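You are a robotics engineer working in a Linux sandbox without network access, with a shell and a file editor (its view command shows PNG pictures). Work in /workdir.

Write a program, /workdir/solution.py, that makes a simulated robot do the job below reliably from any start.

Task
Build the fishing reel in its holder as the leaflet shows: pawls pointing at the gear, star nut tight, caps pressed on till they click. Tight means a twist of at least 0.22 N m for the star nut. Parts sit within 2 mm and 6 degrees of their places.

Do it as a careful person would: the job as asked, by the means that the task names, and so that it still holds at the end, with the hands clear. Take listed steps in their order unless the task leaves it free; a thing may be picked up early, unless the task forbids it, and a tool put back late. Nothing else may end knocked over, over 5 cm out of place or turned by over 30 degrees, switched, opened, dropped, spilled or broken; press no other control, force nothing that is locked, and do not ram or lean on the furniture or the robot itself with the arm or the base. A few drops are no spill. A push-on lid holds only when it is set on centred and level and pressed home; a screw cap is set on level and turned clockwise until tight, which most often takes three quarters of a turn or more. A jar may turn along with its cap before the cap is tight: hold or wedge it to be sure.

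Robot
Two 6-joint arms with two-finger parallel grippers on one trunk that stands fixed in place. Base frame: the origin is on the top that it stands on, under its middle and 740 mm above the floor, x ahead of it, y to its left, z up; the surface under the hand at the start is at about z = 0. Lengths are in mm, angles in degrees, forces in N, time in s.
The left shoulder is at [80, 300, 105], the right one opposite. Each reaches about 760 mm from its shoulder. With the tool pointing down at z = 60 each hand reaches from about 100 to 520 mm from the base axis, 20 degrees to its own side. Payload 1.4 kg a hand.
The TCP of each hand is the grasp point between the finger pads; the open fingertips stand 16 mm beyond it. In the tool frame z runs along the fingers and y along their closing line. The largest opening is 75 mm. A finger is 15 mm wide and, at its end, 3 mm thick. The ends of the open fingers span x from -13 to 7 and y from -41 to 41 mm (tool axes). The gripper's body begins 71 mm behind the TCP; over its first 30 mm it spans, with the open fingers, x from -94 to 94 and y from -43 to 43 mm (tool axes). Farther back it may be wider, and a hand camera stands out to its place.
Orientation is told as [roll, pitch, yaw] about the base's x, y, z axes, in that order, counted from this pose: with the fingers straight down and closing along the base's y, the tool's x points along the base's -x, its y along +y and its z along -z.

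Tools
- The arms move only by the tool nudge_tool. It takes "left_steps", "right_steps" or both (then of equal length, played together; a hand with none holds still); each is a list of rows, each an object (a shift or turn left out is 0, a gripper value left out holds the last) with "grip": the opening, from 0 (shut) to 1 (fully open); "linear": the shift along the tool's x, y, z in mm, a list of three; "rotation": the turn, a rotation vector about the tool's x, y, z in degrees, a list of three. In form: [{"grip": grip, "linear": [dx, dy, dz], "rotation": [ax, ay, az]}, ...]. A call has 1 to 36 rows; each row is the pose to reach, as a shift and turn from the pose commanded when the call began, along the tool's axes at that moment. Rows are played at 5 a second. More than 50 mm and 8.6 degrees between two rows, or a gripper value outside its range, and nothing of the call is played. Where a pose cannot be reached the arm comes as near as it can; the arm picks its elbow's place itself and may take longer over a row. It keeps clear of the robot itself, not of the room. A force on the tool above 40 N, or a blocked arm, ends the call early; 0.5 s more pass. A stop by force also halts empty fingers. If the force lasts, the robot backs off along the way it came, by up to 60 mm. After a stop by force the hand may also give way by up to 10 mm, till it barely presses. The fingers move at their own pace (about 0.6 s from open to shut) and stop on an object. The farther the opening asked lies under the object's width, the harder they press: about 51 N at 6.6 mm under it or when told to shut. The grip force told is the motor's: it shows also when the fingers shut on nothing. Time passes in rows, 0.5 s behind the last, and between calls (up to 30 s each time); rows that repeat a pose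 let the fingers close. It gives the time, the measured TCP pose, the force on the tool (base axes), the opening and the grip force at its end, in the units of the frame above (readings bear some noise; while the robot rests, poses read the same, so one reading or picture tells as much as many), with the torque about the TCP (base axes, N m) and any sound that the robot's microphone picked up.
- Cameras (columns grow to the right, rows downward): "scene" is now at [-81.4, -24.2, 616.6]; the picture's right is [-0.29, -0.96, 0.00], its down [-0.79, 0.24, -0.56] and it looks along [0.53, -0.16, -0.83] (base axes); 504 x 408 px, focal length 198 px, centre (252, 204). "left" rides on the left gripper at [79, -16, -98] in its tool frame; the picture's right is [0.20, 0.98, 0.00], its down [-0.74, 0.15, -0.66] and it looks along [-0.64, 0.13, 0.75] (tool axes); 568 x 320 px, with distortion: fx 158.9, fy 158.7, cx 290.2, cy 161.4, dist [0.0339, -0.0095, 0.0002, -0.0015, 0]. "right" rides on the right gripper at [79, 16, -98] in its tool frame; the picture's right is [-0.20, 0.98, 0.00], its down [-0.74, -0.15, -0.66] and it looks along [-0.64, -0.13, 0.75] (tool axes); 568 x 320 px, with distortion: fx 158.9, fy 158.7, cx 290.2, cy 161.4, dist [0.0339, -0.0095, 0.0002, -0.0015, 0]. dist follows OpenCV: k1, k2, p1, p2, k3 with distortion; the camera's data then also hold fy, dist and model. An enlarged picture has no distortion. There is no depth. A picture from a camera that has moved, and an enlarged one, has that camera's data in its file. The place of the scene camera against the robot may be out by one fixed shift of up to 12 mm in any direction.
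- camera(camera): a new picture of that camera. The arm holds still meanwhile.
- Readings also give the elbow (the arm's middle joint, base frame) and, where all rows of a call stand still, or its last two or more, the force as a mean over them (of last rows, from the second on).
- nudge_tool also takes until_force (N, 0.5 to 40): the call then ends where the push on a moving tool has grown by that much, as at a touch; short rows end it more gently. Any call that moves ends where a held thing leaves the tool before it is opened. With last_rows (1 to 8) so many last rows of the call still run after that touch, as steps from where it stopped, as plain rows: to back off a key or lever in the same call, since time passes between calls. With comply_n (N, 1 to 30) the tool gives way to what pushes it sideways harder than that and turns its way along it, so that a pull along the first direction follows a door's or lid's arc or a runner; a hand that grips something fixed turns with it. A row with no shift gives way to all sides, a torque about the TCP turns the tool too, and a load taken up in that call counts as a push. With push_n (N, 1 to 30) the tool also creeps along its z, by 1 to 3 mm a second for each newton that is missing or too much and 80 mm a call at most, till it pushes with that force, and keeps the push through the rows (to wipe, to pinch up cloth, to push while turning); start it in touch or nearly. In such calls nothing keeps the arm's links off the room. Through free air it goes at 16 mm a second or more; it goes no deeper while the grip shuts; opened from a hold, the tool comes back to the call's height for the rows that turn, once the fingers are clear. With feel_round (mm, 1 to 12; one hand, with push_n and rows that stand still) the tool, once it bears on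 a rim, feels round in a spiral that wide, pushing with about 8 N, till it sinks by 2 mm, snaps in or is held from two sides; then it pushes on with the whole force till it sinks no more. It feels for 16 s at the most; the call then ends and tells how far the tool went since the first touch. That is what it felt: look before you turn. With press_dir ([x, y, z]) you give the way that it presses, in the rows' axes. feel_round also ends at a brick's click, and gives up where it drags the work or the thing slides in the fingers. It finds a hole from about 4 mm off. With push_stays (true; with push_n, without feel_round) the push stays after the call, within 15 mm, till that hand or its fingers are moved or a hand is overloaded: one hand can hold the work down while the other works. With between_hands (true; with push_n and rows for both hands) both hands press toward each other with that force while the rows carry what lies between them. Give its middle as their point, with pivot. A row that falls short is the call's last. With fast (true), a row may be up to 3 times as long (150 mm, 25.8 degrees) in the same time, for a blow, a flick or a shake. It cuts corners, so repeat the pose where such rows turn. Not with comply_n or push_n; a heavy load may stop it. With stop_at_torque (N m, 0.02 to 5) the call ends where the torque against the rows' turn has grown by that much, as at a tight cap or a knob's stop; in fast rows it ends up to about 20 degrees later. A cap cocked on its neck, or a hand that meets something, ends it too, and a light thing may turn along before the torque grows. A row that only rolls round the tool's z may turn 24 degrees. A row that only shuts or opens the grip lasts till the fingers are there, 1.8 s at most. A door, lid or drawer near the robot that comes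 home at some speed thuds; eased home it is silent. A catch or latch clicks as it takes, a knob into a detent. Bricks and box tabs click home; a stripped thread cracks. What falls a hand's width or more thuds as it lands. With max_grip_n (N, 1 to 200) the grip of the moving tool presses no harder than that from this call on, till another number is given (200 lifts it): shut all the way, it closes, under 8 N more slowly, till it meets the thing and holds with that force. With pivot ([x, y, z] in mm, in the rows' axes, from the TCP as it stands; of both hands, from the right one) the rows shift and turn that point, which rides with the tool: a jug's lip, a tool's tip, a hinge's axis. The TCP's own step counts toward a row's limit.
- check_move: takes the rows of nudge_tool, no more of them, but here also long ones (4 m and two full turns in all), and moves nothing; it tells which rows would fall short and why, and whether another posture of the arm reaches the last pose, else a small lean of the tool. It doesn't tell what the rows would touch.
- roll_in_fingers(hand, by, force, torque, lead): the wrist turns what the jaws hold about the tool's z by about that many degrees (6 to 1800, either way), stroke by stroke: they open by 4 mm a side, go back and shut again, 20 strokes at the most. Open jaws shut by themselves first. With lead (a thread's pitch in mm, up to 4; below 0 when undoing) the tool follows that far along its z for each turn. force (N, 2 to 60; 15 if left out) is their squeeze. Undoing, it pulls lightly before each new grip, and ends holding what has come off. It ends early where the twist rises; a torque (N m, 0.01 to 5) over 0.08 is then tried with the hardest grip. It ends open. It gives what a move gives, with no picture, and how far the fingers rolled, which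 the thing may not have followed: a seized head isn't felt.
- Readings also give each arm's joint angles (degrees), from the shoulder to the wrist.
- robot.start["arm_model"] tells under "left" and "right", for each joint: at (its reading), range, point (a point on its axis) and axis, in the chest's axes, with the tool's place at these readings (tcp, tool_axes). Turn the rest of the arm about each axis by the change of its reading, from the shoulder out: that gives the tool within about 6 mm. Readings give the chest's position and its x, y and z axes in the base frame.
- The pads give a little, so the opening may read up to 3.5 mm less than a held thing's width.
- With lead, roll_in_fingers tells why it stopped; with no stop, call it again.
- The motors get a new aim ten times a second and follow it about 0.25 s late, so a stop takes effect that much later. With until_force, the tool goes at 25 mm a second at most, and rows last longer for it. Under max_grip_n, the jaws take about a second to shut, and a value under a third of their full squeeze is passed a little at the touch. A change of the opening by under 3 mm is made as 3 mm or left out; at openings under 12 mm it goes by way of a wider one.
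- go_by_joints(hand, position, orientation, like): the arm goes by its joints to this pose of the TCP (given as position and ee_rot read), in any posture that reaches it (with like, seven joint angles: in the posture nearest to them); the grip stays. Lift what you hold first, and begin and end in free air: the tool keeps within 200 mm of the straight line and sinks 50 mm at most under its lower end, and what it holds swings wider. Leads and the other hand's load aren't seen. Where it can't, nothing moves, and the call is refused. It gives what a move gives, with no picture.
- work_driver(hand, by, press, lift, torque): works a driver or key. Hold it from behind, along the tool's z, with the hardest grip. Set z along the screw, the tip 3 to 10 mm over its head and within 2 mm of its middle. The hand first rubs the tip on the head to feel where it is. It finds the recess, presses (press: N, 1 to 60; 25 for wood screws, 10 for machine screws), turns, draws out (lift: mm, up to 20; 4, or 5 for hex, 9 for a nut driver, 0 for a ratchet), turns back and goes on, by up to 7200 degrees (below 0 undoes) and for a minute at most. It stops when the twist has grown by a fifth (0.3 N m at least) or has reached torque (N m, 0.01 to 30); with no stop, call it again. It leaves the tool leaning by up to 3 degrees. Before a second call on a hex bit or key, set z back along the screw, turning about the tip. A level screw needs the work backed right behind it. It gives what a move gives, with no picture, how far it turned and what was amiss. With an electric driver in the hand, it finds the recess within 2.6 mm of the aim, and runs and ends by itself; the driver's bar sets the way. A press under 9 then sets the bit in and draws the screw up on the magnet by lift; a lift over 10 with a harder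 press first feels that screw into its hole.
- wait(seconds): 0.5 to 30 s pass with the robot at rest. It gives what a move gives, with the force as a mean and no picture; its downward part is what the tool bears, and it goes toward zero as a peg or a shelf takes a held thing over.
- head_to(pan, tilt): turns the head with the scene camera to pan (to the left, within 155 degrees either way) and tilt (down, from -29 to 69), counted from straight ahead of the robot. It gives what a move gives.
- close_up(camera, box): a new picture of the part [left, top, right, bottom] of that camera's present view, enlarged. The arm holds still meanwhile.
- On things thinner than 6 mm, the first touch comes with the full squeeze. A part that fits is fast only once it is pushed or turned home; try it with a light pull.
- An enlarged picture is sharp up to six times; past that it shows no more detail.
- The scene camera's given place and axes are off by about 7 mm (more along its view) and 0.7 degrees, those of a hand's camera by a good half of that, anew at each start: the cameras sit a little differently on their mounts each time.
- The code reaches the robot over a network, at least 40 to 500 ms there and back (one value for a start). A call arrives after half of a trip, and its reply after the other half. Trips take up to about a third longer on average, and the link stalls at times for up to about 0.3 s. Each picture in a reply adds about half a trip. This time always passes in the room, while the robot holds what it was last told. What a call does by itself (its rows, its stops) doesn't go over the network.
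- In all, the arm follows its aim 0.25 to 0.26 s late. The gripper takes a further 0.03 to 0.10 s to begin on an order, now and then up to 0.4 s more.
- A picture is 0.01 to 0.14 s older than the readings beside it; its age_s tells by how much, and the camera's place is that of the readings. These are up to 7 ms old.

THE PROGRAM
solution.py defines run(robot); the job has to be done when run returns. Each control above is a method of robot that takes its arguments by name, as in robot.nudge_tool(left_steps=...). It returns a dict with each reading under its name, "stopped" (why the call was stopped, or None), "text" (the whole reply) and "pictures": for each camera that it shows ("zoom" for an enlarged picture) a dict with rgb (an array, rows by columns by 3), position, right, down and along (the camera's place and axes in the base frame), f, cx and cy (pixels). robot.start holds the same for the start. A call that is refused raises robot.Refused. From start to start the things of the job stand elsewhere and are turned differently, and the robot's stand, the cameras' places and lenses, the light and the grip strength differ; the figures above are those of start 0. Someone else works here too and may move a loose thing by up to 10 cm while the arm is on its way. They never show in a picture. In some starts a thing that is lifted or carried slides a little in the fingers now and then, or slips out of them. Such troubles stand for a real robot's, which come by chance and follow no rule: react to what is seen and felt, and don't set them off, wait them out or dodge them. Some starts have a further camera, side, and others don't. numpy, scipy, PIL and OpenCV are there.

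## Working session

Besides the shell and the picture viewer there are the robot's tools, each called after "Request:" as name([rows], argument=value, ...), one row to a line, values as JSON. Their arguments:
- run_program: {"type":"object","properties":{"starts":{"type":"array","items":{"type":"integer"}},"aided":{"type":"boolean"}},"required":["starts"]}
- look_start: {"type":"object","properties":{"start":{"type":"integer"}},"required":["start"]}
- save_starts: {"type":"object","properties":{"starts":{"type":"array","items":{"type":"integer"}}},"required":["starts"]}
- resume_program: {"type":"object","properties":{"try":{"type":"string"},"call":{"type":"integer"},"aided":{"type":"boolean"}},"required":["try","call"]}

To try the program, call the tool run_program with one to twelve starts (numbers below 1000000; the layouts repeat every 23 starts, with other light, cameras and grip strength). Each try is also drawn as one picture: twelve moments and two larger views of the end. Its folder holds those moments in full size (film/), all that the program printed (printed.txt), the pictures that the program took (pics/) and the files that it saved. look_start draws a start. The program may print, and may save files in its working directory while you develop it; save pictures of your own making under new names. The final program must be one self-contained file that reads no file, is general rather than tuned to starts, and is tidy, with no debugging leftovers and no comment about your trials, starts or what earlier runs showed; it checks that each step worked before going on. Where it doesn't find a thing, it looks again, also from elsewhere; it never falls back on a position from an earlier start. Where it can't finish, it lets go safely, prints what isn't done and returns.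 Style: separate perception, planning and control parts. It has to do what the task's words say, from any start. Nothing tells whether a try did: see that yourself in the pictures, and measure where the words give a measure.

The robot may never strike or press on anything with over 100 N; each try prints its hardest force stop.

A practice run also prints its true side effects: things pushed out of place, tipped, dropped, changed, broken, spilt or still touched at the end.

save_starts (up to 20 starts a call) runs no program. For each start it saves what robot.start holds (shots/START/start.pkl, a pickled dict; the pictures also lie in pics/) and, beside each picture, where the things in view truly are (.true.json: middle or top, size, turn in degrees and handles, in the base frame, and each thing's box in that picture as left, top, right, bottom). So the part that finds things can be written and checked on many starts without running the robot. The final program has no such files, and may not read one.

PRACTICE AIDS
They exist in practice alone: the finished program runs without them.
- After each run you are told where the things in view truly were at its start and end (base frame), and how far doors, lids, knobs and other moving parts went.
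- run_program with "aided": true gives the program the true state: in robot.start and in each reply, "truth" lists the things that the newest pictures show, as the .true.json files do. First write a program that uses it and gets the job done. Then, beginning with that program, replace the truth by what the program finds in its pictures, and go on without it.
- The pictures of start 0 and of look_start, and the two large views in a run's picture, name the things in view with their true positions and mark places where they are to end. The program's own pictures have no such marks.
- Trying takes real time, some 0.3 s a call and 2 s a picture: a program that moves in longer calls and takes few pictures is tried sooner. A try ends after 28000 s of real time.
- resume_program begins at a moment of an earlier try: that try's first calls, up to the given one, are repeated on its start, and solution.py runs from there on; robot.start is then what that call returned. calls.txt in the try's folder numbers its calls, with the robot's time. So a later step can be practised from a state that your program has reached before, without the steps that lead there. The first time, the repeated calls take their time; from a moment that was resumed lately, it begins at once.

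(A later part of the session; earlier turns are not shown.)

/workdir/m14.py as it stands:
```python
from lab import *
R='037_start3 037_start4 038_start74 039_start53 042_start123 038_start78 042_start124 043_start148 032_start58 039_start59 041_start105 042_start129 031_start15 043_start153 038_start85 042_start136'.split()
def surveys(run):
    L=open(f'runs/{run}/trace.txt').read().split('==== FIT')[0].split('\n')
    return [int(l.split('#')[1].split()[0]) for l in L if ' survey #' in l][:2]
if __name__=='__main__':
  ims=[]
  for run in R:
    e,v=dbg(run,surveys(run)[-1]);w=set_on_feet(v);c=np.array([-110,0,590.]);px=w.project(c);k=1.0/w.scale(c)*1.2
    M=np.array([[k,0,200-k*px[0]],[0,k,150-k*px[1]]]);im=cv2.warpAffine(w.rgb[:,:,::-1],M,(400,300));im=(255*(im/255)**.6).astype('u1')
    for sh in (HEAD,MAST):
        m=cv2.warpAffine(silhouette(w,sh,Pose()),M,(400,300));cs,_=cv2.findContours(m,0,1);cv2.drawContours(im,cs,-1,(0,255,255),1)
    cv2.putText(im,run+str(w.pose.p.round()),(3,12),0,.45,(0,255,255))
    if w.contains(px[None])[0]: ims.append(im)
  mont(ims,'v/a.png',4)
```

```bash
cd /workdir && sed -n 288,500p src/70_job.py
```

```text
        for spot in spots:
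            if settings_of(self.room(arm), arm.load.kind, arm.grasp, Pose(spot), 10, TABLE_DROP, turns=ALL_WAYS):
                return self.set_down(arm, Pose(spot), ALL_WAYS)
        if norm(flat(arm.load.pose.p - self.taken_from)) > 20:
            raise Stuck(f"there is no free place for the {arm.load.kind.name}")
        return self.put_under(arm)

    def put_under(self, arm):
        """Sets the load down on what is right under it."""
        arm.lower(arm.tool.raised(-arm.load.pose.p[2] - 3))
        arm.relax()
        thing = arm.load
        self.let_go(arm, LOOSE, thing.pose.p[2] + thing.kind.shape.height)
        self.forget(thing)

    def carry_to(self, arm, thing, spots, suits=lambda pose: True):
        """Sets a thing down on the first of some spots where that can be done, turned so that it suits."""
        room = self.room(arm)
        if first_grasp(room, thing) is None:
            return False
        for spot in spots:
            turns = with_twins(thing.kind, [turn for turn in thing.kind.yaws(45) if suits(Pose(spot, rot_z(turn)))])
            plan = turns and plan_move(room, thing, Pose(spot), 10, 0, LONG_LEANS, turns)
            if plan:
                self.pick(arm, thing, plan[1])
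                self.set_down(arm, Pose(spot), turns)
                return True
        return False

    def draw(self, arm, thing, least, most):
        """Draws a thing over the table, stroke by stroke, till its reach is within bounds; tells if there was a stroke."""
        def beyond():
            return max(least - arm.linkage.reach_to(thing.pose.p), arm.linkage.reach_to(thing.pose.p) - most)

        failed = []
        for count in range(8):
            left, room = beyond(), self.room(arm, [thing])
            stroke = thing.kind in DRAWN and left > 0 and plan_stroke(room, thing, min(left + 20, 45.0), failed)
            if not stroke:
                return count > 0
            if not self.drag(arm, thing, stroke):
                break
            if beyond() > left - 6:
                failed.append(stroke.style)
        return True

    def drag(self, arm, thing, stroke):
        """Makes a stroke on a thing; tells whether the thing is found again after it."""
        self.go(arm, arm.posture.nearest_joints(stroke.poses(thing)[0].raised(STROKE_CLEARANCE))[0], 0.0)
        for height in (14, 7):
            if not self.sight(arm, thing, 3.5):
                raise Trouble(f"the {thing.kind.name} isn't where it was")
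            arm.settle(stroke.poses(thing)[0].raised(height), within=1.5, tries=2)
        for tool in stroke.poses(thing)[::2]:
            arm.slide(tool, 5.0, free=False, push=LIGHT_PUSH)
        arm.slide(arm.tool.raised(20), free=False)
        thing.pose, thing.unsure = thing.pose.shifted(0.6 * stroke.shift), 12.0
        return bool(self.sight(arm, thing, 3.0, yaw_play=15.0))

    def in_the_way(self, arm, thing):
        """The loose thing that most keeps a hand from taking or drawing a thing, or None."""
        loose = [other for other in self.scene.near(thing.pose.p, 260, [thing]) if other.state == LOOSE and other.kind is not WASHER]
        grasp = first_grasp(self.room(arm, loose), thing)
        stroke = None if grasp else plan_stroke(self.room(arm, loose + [thing]), thing)
        tools = [thing.pose @ grasp.part.inverse()] if grasp else stroke.poses(thing) if stroke else []
        shapes = hand_shape(round(grasp.opening) if grasp else 0), camera_shape(arm.linkage.sign)

        def distance(other):
            points = other.pose(other.kind.shape.cloud)
            return min([FAR] + [shape.distances(tool.inverse()(points)).min() for tool in tools for shape in shapes])

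        return min((other for other in loose if distance(other) < 25), key=distance, default=None)

    def make_handy(self, arm, thing, goal, suits=lambda pose: True, away_from=None, depth=0):
        """Takes one step toward having a thing where it suits: draws it along, carries it, or clears its neighbour away.

        Tells whether there was such a step.
        """
        def spots(reach):
            return free_spots(self.scene, thing, arm.linkage, goal, reach, away_from)[:6]

        reach = arm.linkage.reach_to(thing.pose.p)
        bounds = min(reach + 25, CRAMPED_REACH), max(reach - 25, SHORTEST_STROKE_REACH)
        if (self.draw(arm, thing, 0.0, EASY_REACH) or self.carry_to(arm, thing, spots(320), suits)
                or reach > 590 and self.carry_to(arm, thing, spots(480))
                or first_grasp(self.room(arm), thing) is None and self.draw(arm, thing, *bounds)):
            return True
        blocker = self.in_the_way(arm, thing)
        if blocker is None or depth > 2:
            stroke = None if first_grasp(self.room(arm), thing) else plan_freeing(self.room(arm, [thing]), thing)
            if stroke and not self.drag(arm, thing, stroke):
                self.forget(thing)
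            return bool(stroke)
        helper = self.handiest_arm(blocker)
        return self.make_handy(helper, self.confirm(helper, blocker), goal, away_from=thing.pose.p, depth=depth + 1)

    def stand_up(self, arm, thing, goal):
        """Takes one step toward having a tipped part upright: raises it by about a quarter turn, or lays it handy for that.

        Tells whether there was such a step.
        """
        room = self.room(arm)
        grasp = righting_grasp(room, thing)
        if grasp is None:
            return self.make_handy(arm, thing, goal, lambda pose: righting_grasp(room, Thing(thing.kind, pose)))
        self.pick(arm, thing, grasp)
        room, spots = self.room(arm), free_spots(self.scene, thing, arm.linkage, goal)[:4]
        for (kind, raised), spot in itertools.product(raised_grasps(thing.kind, grasp), spots):
            if settings_of(room, kind, raised, Pose(spot), 10, 0, turns=ALL_WAYS):
                thing.kind, arm.grasp = kind, raised
                self.set_down(arm, Pose(spot), ALL_WAYS)
                self.forget(thing)
                return True
        raise Trouble(f"the {thing.kind.name} can't be stood up")

    def set_down(self, arm, place, turns=None):
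        """Sets the load down on the table."""
        setting = settings_of(self.room(arm), arm.load.kind, arm.grasp, place, 10, TABLE_DROP, turns=turns, slack=1.0)
        if setting is None:
            raise Trouble(f"the {arm.load.kind.name} can't be set down")
        place = place @ Pose(R=rot_z(setting.turn))
        self.go(arm, arm.posture.nearest_joints(place.raised(18) @ arm.grasp.part.inverse())[0])
        self.check_load(arm)
        tool = place @ arm.grasp.part.inverse()
        arm.slide(tool.raised(6))
        arm.touch_down(tool.raised(3), 12.0 - setting.short)
        arm.relax()
        thing = arm.load
        self.let_go(arm, LOOSE, place.p[2] + thing.kind.shape.height)
        thing.pose, thing.unsure = thing.pose.raised(place.p[2] - thing.pose.p[2]), 3.0

    def let_go(self, arm, state, clear_of):
        """Opens the fingers and draws the hand straight up till its fingertips are above some height."""
        thing, opening = arm.load, arm.grasp.hold.width + 7
        thing.pose, thing.state = thing.pose.levelled(), state
        arm.load = None
        arm.open(opening)
        arm.slide(arm.tool.raised(max(clear_of + 6 - arm.tool((0, 0, FINGERTIP))[2], 5)), 12.0)
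        arm.grasp = None


class Builder(Bench):
    """Fits the parts one after the other."""

    def __init__(self, robot):
        super().__init__(robot)
        self.fitted, self.fitter = {}, None
        self.twist, self.tight_grips = 0.0, 0

    def seat_pose(self, seat):
        return self.scene.one(seat.base).pose @ seat.pose

    def approach(self, seat):
        """How far above its seat a part is clear of all that is built."""
        return seat.rise if seat.base is HOLDER else HOLDER_TOP + SPINDLE_TOP - self.seat_pose(seat).p[2]

    def built(self, but):
        """The things that sit on other seats than one: the plate square in its pocket, the others centred on their pins."""
        for seat, thing in self.fitted.items():
            place = self.seat_pose(seat)
            if seat is not but and seat.base is HOLDER:
                thing.pose = Pose(thing.pose.p, rot_z(place.yaw + np.clip(wrap(thing.pose.yaw - place.yaw), -1, 1)))
            elif seat is not but:
                thing.pose = Pose(place.p, thing.pose.R)
        return [thing for seat, thing in self.fitted.items() if seat is not but]

    def best_plan(self, thing, seat, leans):
        """The arm that can best bring a thing to a seat, with cost and grasp; or None."""
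        plans = [(plan_move(self.room(arm), thing, self.seat_pose(seat), self.approach(seat), seat.drop, leans), arm)
                 for arm in self.arms if thing.kind is seat.kind]
        plans = [(arm, *plan) for plan, arm in plans if plan and plan[0] < WORST_PLAN]
        return min(plans, key=lambda plan: plan[1], default=None)

    def fetch(self, seat):
        """Gets a part for a seat into a hand that can fit it; a hand that leans far has to do only where no other can."""
        for leans in (LEANS,) if seat.kind is WASHER else (UPRIGHT_LEANS, LEANS):
            for _ in range(8):
                self.search(seat.kind)
                known = self.scene.loose(seat.kind)[:seat.kind.count]
                plans = {thing: self.best_plan(thing, seat, leans) for thing in known if thing.merit > 0.8 * known[0].merit}
                thing = min(plans, key=lambda thing: plans[thing][1] if plans[thing] else WORST_PLAN)
                arm = plans[thing][0] if plans[thing] else self.handiest_arm(thing)
                thing = self.confirm(arm, thing)
                plan = self.best_plan(thing, seat, leans)
                if plan and plan[0] is arm:
                    self.pick(arm, thing, plan[2])
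                    return arm
                if not plan and not any(self.prepare(one, thing, seat, leans) for one in (arm, arm.partner)):
                    break
        self.forget(thing)
        raise Trouble(f"the {seat.kind.name} can't be brought to its place")

    def prepare(self, arm, thing, seat, leans):
        """Takes one step toward having a thing stand so that it can be fitted; tells whether there was such a step."""
        goal = self.seat_pose(seat).p
        if thing.kind is not seat.kind:
            return self.stand_up(arm, thing, goal)
        return self.make_handy(arm, thing, goal, lambda pose: self.best_plan(Thing(seat.kind, pose), seat, leans))

    def sight_seat(self, arm, seat):
        """Looks at the load, the holder and the thing that carries the seat."""
        holder, base = self.scene.one(HOLDER), self.scene.one(seat.base)
        near = arm.eye.view(arm.tool([(0, 0, FINGERTIP)]), 4.0 if seat.kind.shape.radius < 30 else 2.0)
        views = (arm.eye.view([holder.middle - ahead * unit(flat(arm.tool.R[:, 0]))], 1.8) for ahead in (0, 60, 120))
        wide = next(filter(None, views), None)
        if wide is None:
            raise Trouble("the holder is out of sight")
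        if arm.load:
            self.check_load(arm, view=near)
            for view in (near, wide):
                view.blockers.append((arm.load.kind.shape, arm.grasp.part))
        built = self.built(seat)
        seated = [self.fitted[seat]] if seat in self.fitted and not arm.load else []
```

```bash
cd /workdir && cat v/l1.txt | head; (python3 m16.py 1 > v/l1.txt 2>&1 &) ; cat src/40_finding.py
```

```text
# ======================================================================================================
# Perception: finding the things on the table
# ======================================================================================================

TABLE, BLUE, RED, WARM, DARK, PLAIN, GREEN, UNSEEN = range(8)
TABLE_GREEN = np.array([102.0, 128.0, 96.0], np.float32)
PAINTS = {name: np.array([0, *weights, 0, 0], np.float32) for name, weights in {
    "blue": (1, 0, 0, 0.3, 0.3), "red": (0, 1, 0.2, 0.3, 0.3), "brass": (0, 0.3, 1, 0.7, 0.7),
    "steel": (0.2, 0, 0.7, 0.9, 1), "sealed": (1, 0, 0.7, 0.9, 1), "black": (0.2, 0, 0.2, 1, 0.8),
    "ivory": (0, 0, 1, 0.3, 0.9), "wood": (0, 0.4, 1, 0.3, 0.3), "paper": (0.3, 0.8, 0.8, 0.7, 1)}.items()}
ON_TABLE = Doubt(spread((30, 30, 2), (0.3, 0.3, 20)))


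def hues(view):
    """A view's colours without their cast, and how far each pixel's hue lies along and across that of the table."""
    smooth = cv2.GaussianBlur(view.rgb.astype(np.float32), (0, 0), 1.0) + 6
    coarse = smooth[::4, ::4]
    ground = view.on_plane(np.dstack(np.meshgrid(*(np.arange(0, n, 4) for n in view.size))), 0)
    green = (coarse[..., 1] > np.maximum(1.06 * coarse[..., 0], 1.03 * coarse[..., 2])) & (coarse[..., 1] > 35)
    green &= view.filled[::4, ::4] & (np.hypot(ground[..., 0] - 250, ground[..., 1]) < 700)
    if green.sum() > 50:
        smooth *= TABLE_GREEN / np.median(coarse[green], 0)
    usual = np.log(TABLE_GREEN[[0, 2]] / TABLE_GREEN[1])
    hue = np.log(smooth[..., ::2] / smooth[..., 1:2]) / (usual @ usual)
    return smooth, hue @ usual, hue @ np.array([usual[1], -usual[0]])


def other_green(view, green):
    """Of the green pixels of a view, the wide areas whose green isn't that of the table."""
    _, along, across = hues(view)
    brighter = cv2.blur(((along - 2.5 * across - 1.95) * green).astype(np.float32), (21, 21)) > 0.001
    return green & (cv2.morphologyEx(brighter.astype(np.uint8), cv2.MORPH_OPEN, np.ones((41, 41), np.uint8)) > 0)


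def sort_colours(view):
    """Tells for each pixel whether it shows the green table, and if not, roughly which colour it has."""
    smooth, along, across = hues(view)
    red, green, blue = cv2.split(smooth)
    washed_out = green > 1.5 * cv2.blur(green, (41, 41))
    table = (along > np.where(washed_out, 0.9, 0.38)) & (along < 2.5) & (np.abs(across) < 0.3 + 0.15 * along)
    tests = [~view.filled, table, (blue > 1.25 * red) & (blue > 1.05 * green),
             (red > 1.25 * green) & (red - green > 2.5 * (green - blue)) & (red > 45),
             smooth.max(2) < 58, (red > 1.3 * blue) & (red > 0.9 * green)]
    return np.select(tests, [UNSEEN, TABLE, BLUE, RED, DARK, WARM], PLAIN).astype(np.uint8)


def painted_share(view, kind, pose):
    """How well the colours fit that a view shows where a thing would be."""
    part = view.around(pose(kind.shape.corners), 50, 2.0)
    colours = sort_colours(part)[silhouette(part, kind.shape, pose) > 0]
    colours = colours[(colours != TABLE) & (colours != UNSEEN)]
    return float(PAINTS[kind.paint][colours].mean()) if len(colours) else 0.0


def silhouette(view, shape, pose, margin=0.0, gap=0.0, mask=None):
    """The pixels that a shape covers, with a margin in pixels and a gap in mm around it."""
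    mask = np.zeros(view.filled.shape, np.uint8) if mask is None else mask
    for piece in shape.pieces:
        points = pose(piece)
        points = points[(points - view.pose.p) @ view.pose.axis > 10]
        if len(points) > 2:
            hull = cv2.convexHull(np.round(np.clip(view.project(points), -20000, 20000)).astype(np.int32))
            cv2.fillConvexPoly(mask, hull, 1)
            border = margin + gap * view.f / max(norm(points.mean(0) - view.pose.p), 80.0)
            if border:
                cv2.polylines(mask, [hull], True, 1, 2 * math.ceil(border))
    return mask


def set_on_feet(view):
    """Corrects the place of a scene camera by the robot's own feet in its picture."""
    coarse, fine = (view.around(FEET.corners, 70, finest) for finest in (0.6, 1.5))
    doubt = Doubt(spread(12, 0.8), about=view.pose.p)
    tries = slide_search(coarse, FEET, [Pose()], 70, slack=1.5)
    fits = [refine([coarse], FEET, pose, Pose(), doubt, widths=(4, 2, 1.2)) for pose in tries]
    if fits:
        fit = refine([fine], FEET, max(fits, key=lambda fit: fit.score).pose, Pose(), doubt, widths=(2, 1.2))
        if fit.score > 0.4 and fit.count > 40:
            return view.seen_from(fit.pose.inverse() @ view.pose)
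    return view


def best_turn(view, shape, pose, others):
    """The turn about its own axis that lays a shape's marks on the most edges."""
    def suits(turn):
        turned = pose @ Pose(R=rot_z(turn))
        _, pixels, normals, weights = view.outline(shape.marks, turned, 4.0, [(shape, turned), *others])
        if len(pixels) < 6:
            return 0.0
        return weights @ match_edges(*view.edge_peaks(pixels, normals, 4), 0 * weights, 1.8)[1] / (weights.sum() + 10)
    return max(np.arange(-90, 90, 2.5), key=lambda turn: suits(turn) + 0.03 * (turn == 0))


def covered(view, shape, pose, patch):
    """Which pixels of a patch a shape covers."""
    part = view.around(pose(shape.corners), 2)
    inside = patch + part.centre - view.centre
    return part.contains(inside) & (part.sample(silhouette(part, shape, pose, 1.5), inside) > 0)


def locate(view, shape, poses, reach, doubt, others=(), expected=None, finest=3.0, any_turn=False, in_plane=True):
    """The best fit of a shape near some poses: first on a coarse copy of the view, then on finer ones."""
    corners = np.concatenate([pose(shape.corners) for pose in poses[::1 + len(poses) // 6]])
    scale = min(1.6, 50 / shape.radius) * (2 if reach < 8 or not in_plane and shape.radius > 30 else 1)
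    coarse, fine = (view.around(corners, reach + 4, k) for k in (scale, min(finest, 45 * finest / shape.radius)))
    keep = 12 if not in_plane else 3 if len(poses) > 1 or expected is not None else 1
    tries = slide_search(coarse, shape, poses, reach, others, keep, 1.0 if shape.radius < 30 else 2.0, in_plane)
    fits = [refine([coarse], shape, pose, expected or pose, doubt, others, (2.5, 1.5, 1.0), 3.0) for pose in tries]
    if not fits:
        return Fit(poses[0], 0.0, 0.0)
    best = max(fits, key=lambda fit: fit.score * math.sqrt(fit.count)).pose
    turn = Pose(R=rot_z(best_turn(coarse, shape, best, others) if any_turn and shape.marks else 0))
    best, expected = best @ turn, (expected or best) @ turn
    if fine.f > 3 * coarse.f:
        best = refine([fine.shrunk(math.sqrt(coarse.f / fine.f))], shape, best, expected, doubt, others, (2.5, 1.5), 3.0).pose
    return refine([fine], shape, best, expected, doubt, others, (2.0, 1.4, 1.0), 3.0)


def place_upright(view, kind, point, reach, others=(), yaws=None):
    yaws = kind.yaws(min(20.0, 800 / kind.shape.radius)) if yaws is None else yaws
    return locate(view, kind.shape, [Pose(point, rot_z(yaw)) for yaw in yaws], reach, ON_TABLE, others, any_turn=True)


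def place_over(view, kind, patch, point, others, finest=3.0):
    """Fits a kind near a point so that it covers a patch of pixels: how well that is borne out, and the fit."""
    shape, poses = kind.shape, []
    for yaw in kind.yaws(10):
        pose = Pose(point, rot_z(yaw))
        middle = pose(shape.cloud.mean(0))
        poses.append(pose.shifted(view.on_plane(patch.mean(0), middle[2]) - middle))
    poses.sort(key=lambda pose: -covered(view, shape, pose, patch).mean())
    searches = [([pose], 5) for pose in poses[:12]] + [(poses, 5 + shape.radius)]
    fits = [locate(view, shape, *search, ON_TABLE, others, finest=finest) for search in searches]
    ranks = [fit.score * fit.count ** 0.25 * covered(view, shape, fit.pose, patch).mean() for fit in fits]
    return max(ranks), fits[np.argmax(ranks)]


def best_lie(view, thing, others):
    """Of all the ways that a part may stand or lie, the kind and the fit that a close view bears out best."""
    finder = Finder(view)
    near = silhouette(view, *thing.placed, gap=6.0) > 0
    patch = np.argwhere(near & (PAINTS[thing.kind.paint][finder.colours] > 0.6))[:, ::-1]
    if len(patch) < 12:
        return thing.kind, Fit(thing.pose, 0.0, 0.0)
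    fits = {kind: place_over(view, kind, patch, thing.pose.p, others, 6.0) for kind in lies_of(thing.kind)}
    kind = max(fits, key=lambda kind: fits[kind][0])
    return kind, fits[kind][1]


def find_on_top(view, kind, shelf, others):
    """Looks for a part on top of a large thing, clear of some others; returns the best sighting or None."""
    height = shelf.pose.p[2] + SHELVES[shelf.kind]

    def off_shelf(points):
        return shelf.kind.shape.distances(shelf.pose.inverse()(points))

    def rests(shape, pose):
        return (off_shelf(pose.p[None])[0] < 1 and hidden_share(shape, pose.raised(0.5), pose.p + 2000 * UP, others) < 0.15
                and hidden_share(shape, pose.raised(0.5), view.pose.p, others) < 0.5
                and all(norm(place.p - pose.p) > 5 for _, place in others))

    spots = shelf.pose([(x, y, SHELVES[shelf.kind]) for x, y in itertools.product(range(-75, 90, 30), repeat=2)])
    spots = spots[(off_shelf(spots) < 15) & view.contains(view.project(spots))]
    fits = [(lie, place_upright(view, lie, spot, 22, others)) for lie in lies_of(kind) for spot in spots]
    found = [Sighting({lie: (fit.score * painted_share(view, lie, fit.pose), fit.pose)}, height) for lie, fit in fits
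             if fit.score > 0.3 and fit.count > 25 and rests(lie.shape, fit.pose.raised(height - fit.pose.p[2]))]
    return max(found, key=lambda sighting: sighting.merit, default=None)


def right_way_round(view, kind, pose, others):
    """A thing's pose, or another one if the thing suits the view clearly better when it is turned."""
    kept, turned = (place_upright(view, kind, pose.p, 25, others, yaws) for yaws in ([pose.yaw], None))
    better = turned.score > kept.score + 0.04 and abs(wrap(turned.pose.yaw - pose.yaw)) > 8
    return Pose(flat(turned.pose.p), rot_z(turned.pose.yaw)) if better else pose


class Sighting:
    """Something seen on a surface at some height: for each kind that it might be, how well that suits (0 to 1) and a pose."""

    def __init__(self, guesses, height=0.0):
        ranked, self.height = sorted(guesses, key=lambda kind: guesses[kind][0]), height
        self.kind, self.merits = ranked[-1], {kind.upright: guesses[kind][0] for kind in ranked}
        self.merit, self.pose = guesses[self.kind]


class Finder:
    """Explains a view thing by thing, the large ones first."""

    def __init__(self, view):
        self.view, self.colours = view, sort_colours(view)
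        self.explained = np.zeros(view.filled.shape, np.uint8)
        self.known = []
        for shape, pose in view.blockers:
            self.colours[silhouette(view, shape, pose, 0.012 * view.f) > 0] = UNSEEN

    def explain(self, shape, pose, gap=2.0):
        silhouette(self.view, shape, pose, 1.5, gap, self.explained)
        self.known.append((shape, pose))

    def from_above(self, grid):
        """The colours that points show."""
        pixels = self.view.project(grid)
        return np.where(self.view.contains(pixels) & ((grid - self.view.pose.p) @ self.view.pose.axis > 1),
                        self.view.sample(self.colours, pixels), UNSEEN)

    def paint_share(self, kind, pose):
        colours = self.colours[(silhouette(self.view, kind.shape, pose) > 0) & (self.explained == 0)]
        colours = colours[(colours != TABLE) & (colours != UNSEEN)]
        return float(PAINTS[kind.paint][colours].mean()) if len(colours) else 0.0

    def judge(self, kind, fit):
        """How well a fit suits, by its edges, its colours and how much of it is seen."""
        top = fit.pose.raised(min(kind.shape.height, 16.0))(0.6 * kind.shape.radius * round_directions(12))
        seen = np.mean(self.from_above(top) != UNSEEN)
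        return Sighting({kind: (fit.score * self.paint_share(kind, fit.pose) * min(1.0, 0.3 + seen), fit.pose)})

    def leaflet(self, places):
        """Looks at some places for a leaning board with table around it."""
        def rows(across):
            return np.array([(x, -97 + share * (97 + LEAFLET_TOP), 265 * share) for x in across for share in shares(4)[:, 0]])

        def share(near, yaw, points, paint):
            colours = self.from_above(near[:, None] + points @ rot_z(-yaw))
            return paint[colours].sum(1) / (0.8 * np.sum(colours != UNSEEN, 1) + 0.2 * len(points))

        across, bare, paper = np.linspace(-195, 195, 7), np.arange(UNSEEN + 1) == TABLE, PAINTS["paper"]
        front, under, behind = (np.array([(x, y, 0) for x in across]) for y in (-112, 70, 112))
        beside = np.concatenate([rows((-230, 230)), rows((-230, 230)) * [1, 1, 0]])
        guesses, found = [], []
        for yaw in range(-170, 0, 5):
            around = np.maximum(share(places, yaw, front, bare), share(places, yaw, behind, bare))
            near, around = places[around > 0.25], around[around > 0.25]
            merits = (share(near, yaw, rows(across), paper) - 0.7 * share(near, yaw, beside, paper)
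                      + 0.3 * around - share(near, yaw, under, bare))
            guesses += [(merits[k], near[k], yaw) for k in np.argsort(merits)[-20:]]
        while guesses and len(found) < 6 and not any(sighting.merit > 0.8 for sighting in found):
            merit, place, yaw = max(guesses, key=lambda guess: guess[0])
            guesses = [guess for guess in guesses if norm(guess[1] - place) > 35 or abs(guess[2] - yaw) > 6]
            fit = place_upright(self.view, LEAFLET, place, 35, yaws=yaw + np.arange(-6, 7, 2))
            found.append(Sighting({LEAFLET: (fit.score * min(merit + 0.3, 1.0), fit.pose)}))
        return max(found, key=lambda sighting: sighting.merit, default=None)

    def large(self, kind, middle, reach, wanted):
        """Looks for a large thing at places that are wanted, by its colour and then by its outline."""
        radius = LARGE_KINDS[kind]
        steps = np.arange(-reach - 2 * radius, reach + 2 * radius, 4.0)
        grid = np.dstack(np.meshgrid(middle[0] + steps, middle[1] + steps, [min(kind.shape.height, 16.0)]))
        colours = self.from_above(grid)
        paint = np.where(self.view.sample(self.explained, self.view.project(grid)), 0, PAINTS[kind.paint][colours])
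        inner, outer = (cv2.GaussianBlur(paint, (0, 0), k * radius / 4) for k in (0.45, 1.1))
        merit = (inner - 0.6 * outer) * (cv2.GaussianBlur((colours == TABLE).astype(np.float32), (0, 0), radius / 4) > 0.15)
        tops = np.argwhere((merit == ndimage.maximum_filter(merit, int(radius / 4))) & (merit > 0.18) & wanted(grid))
        tops = sorted(tops, key=lambda top: -merit[top[0], top[1]])[:4]
        fits = [place_upright(self.view, kind, flat(grid[row, column]), 0.6 * radius, self.known) for row, column in tops]
        return max((self.judge(kind, fit) for fit in fits), key=lambda found: found.merit, default=None)

    def blobs(self, hidden=0.2):
        """Unexplained patches of a small part's size, with table around them and at most some share of that hidden.

        Returns the middle and the pixels of each.
        """
        foreign = (self.colours != TABLE) & (self.colours != UNSEEN) & (self.explained == 0)
        foreign = cv2.morphologyEx(foreign.astype(np.uint8), cv2.MORPH_CLOSE, np.ones((3, 3), np.uint8))
        _, labels, boxes, middles = cv2.connectedComponentsWithStats(foreign)
        found = []
        for label in 1 + np.flatnonzero(boxes[1:, 4] > 12):
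            left, top, width, height, area = boxes[label]
            point = self.view.on_plane(middles[label], 8)
            scale = self.view.scale(point)
            if not 30 < area / scale ** 2 < 4500 or max(width, height) > 130 * scale or norm(point) > 1100:
                continue
            circle = middles[label] + (0.6 * max(width, height) + 3 * scale) * round_directions(24)[:, :2]
            around = self.view.sample(self.colours, circle)
            if np.mean(around == TABLE) > 0.3 and np.mean(around == UNSEEN) < hidden:
                pixels = np.argwhere(labels[top:top + height, left:left + width] == label)[:, ::-1] + [left, top]
                found.append((middles[label], pixels))
        return sorted(found, key=lambda blob: -len(blob[1]))

    def identify(self, pixels, kinds):
        """Tries each kind on a patch."""
        guesses = {}
        for kind in kinds:
            paint = float(PAINTS[kind.paint][self.view.sample(self.colours, pixels)].mean())
            point = self.view.on_plane(pixels.mean(0), 0.75 * kind.shape.height)
            scale = self.view.scale(point)
            span = np.ptp(pixels, axis=0).max() / scale
            if paint < 0.35 or span < 0.7 * kind.shape.radius:
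                continue
            others = [(shape, pose) for shape, pose in self.known if norm(pose.p - point) < shape.radius + 2 * shape.height]
            if kind is kind.upright:
                fit = place_upright(self.view, kind, flat(point), 6 + 0.3 * span, others)
            else:
                fit = place_over(self.view, kind, pixels, flat(point), others)[1]
            inside = covered(self.view, kind.shape, fit.pose, pixels)
            if inside.any() and fit.count > 8:
                paint = float(PAINTS[kind.paint][self.view.sample(self.colours, pixels[inside])].mean())
                guesses[kind] = (fit.score * paint * inside.mean() ** 0.5, fit.pose)
        return Sighting(guesses) if guesses else None

    def small(self, kinds, wanted=lambda point: True):
        """All small things at places that are wanted."""
        found, tried = [], set()
        for _ in range(2):
            for middle, pixels in self.blobs():
                pixels = pixels[self.view.sample(self.explained, pixels) == 0]
                mark = (len(pixels), *np.round(middle))
                if mark not in tried and len(pixels) > 12 and wanted(self.view.on_plane(middle, 8)):
                    tried.add(mark)
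                    sighting = self.identify(pixels, kinds)
                    if sighting and sighting.merit > 0.3:
                        found.append(sighting)
                        self.explain(sighting.kind.shape, sighting.pose)
        return found
```

```bash
cd /workdir && sed -n 262,290p src/70_job.py; grep -n "shunned" src/*.py; cat ed.py
```

```text
    def check_load(self, arm, shift=(0.3, 0.15, 0.15), turn=(0.3, 0.3, 1.0), view=None):
        """Looks how the load sits in the fingers now."""
        kind, grasp = arm.load.kind, arm.grasp
        view = view or self.grip_view(arm)
        others = [(other.kind.shape, arm.tool.inverse() @ other.pose) for other in self.scene.near(arm.tool.p, 50)]
        fit, slid = (arm.eye.held(view, kind, grasp.part, *doubt, others) for doubt in ((shift, turn), SLIDING))
        if slid.score > max(fit.score + 0.12, 0.3):
            grasp.part = slid.pose
        elif fit.score > 0.2:
            grasp.part = fit.pose
        arm.load.pose = arm.tool @ grasp.part

    def grip_view(self, arm):
        shape = arm.load.kind.shape
        return arm.eye.view(arm.tool([(0, 0, FINGERTIP)]), 4.0 if shape.radius < 30 else 2.0)

    def forget(self, thing):
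        """Gives up the idea of where a thing is; it will be looked for around there first."""
        self.scene.things = [other for other in self.scene.things if other is not thing]
        self.scene.lost.add(thing.kind.upright)
        self.last_places[thing.kind.upright] = flat(thing.pose.p)

    def put_aside(self, arm):
        """Sets the load down on some free place, or where it was taken from if that is better for it."""
        spots = free_spots(self.scene, arm.load, arm.linkage, arm.load.pose.p)
        spots.insert(0 if arm.load.kind is WASHER else len(spots), self.taken_from)
        for spot in spots:
            if settings_of(self.room(arm), arm.load.kind, arm.grasp, Pose(spot), 10, TABLE_DROP, turns=ALL_WAYS):
                return self.set_down(arm, Pose(spot), ALL_WAYS)
src/45_hand_eye.py:21:        self.shunned = []
src/45_hand_eye.py:51:        self.shunned += [self.linkage.tool(read) for read in readings]
src/55_planning.py:151:        gaps += [norm(tool.p - pose.p) + 2 * tool.turn_to(pose) - 30 for pose in self.posture.shunned]
src/70_job.py:707:            arm.posture.shunned.clear()
def sub(f,a,b,n=1):
    f=f if '/' in f else __import__('glob').glob(f'/workdir/src/{f}*')[0]
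    s=open(f).read();assert a in s,(f,a);open(f,'w').write(s.replace(a,b) if n==0 else s.replace(a,b,n))
def between(f,a,b,new):
    "replace from a up to (not including) b"
    f=f if '/' in f else __import__('glob').glob(f'/workdir/src/{f}*')[0]
    s=open(f).read();i=s.index(a);j=s.index(b,i+1) if b else len(s);open(f,'w').write(s[:i]+new+s[j:])
```

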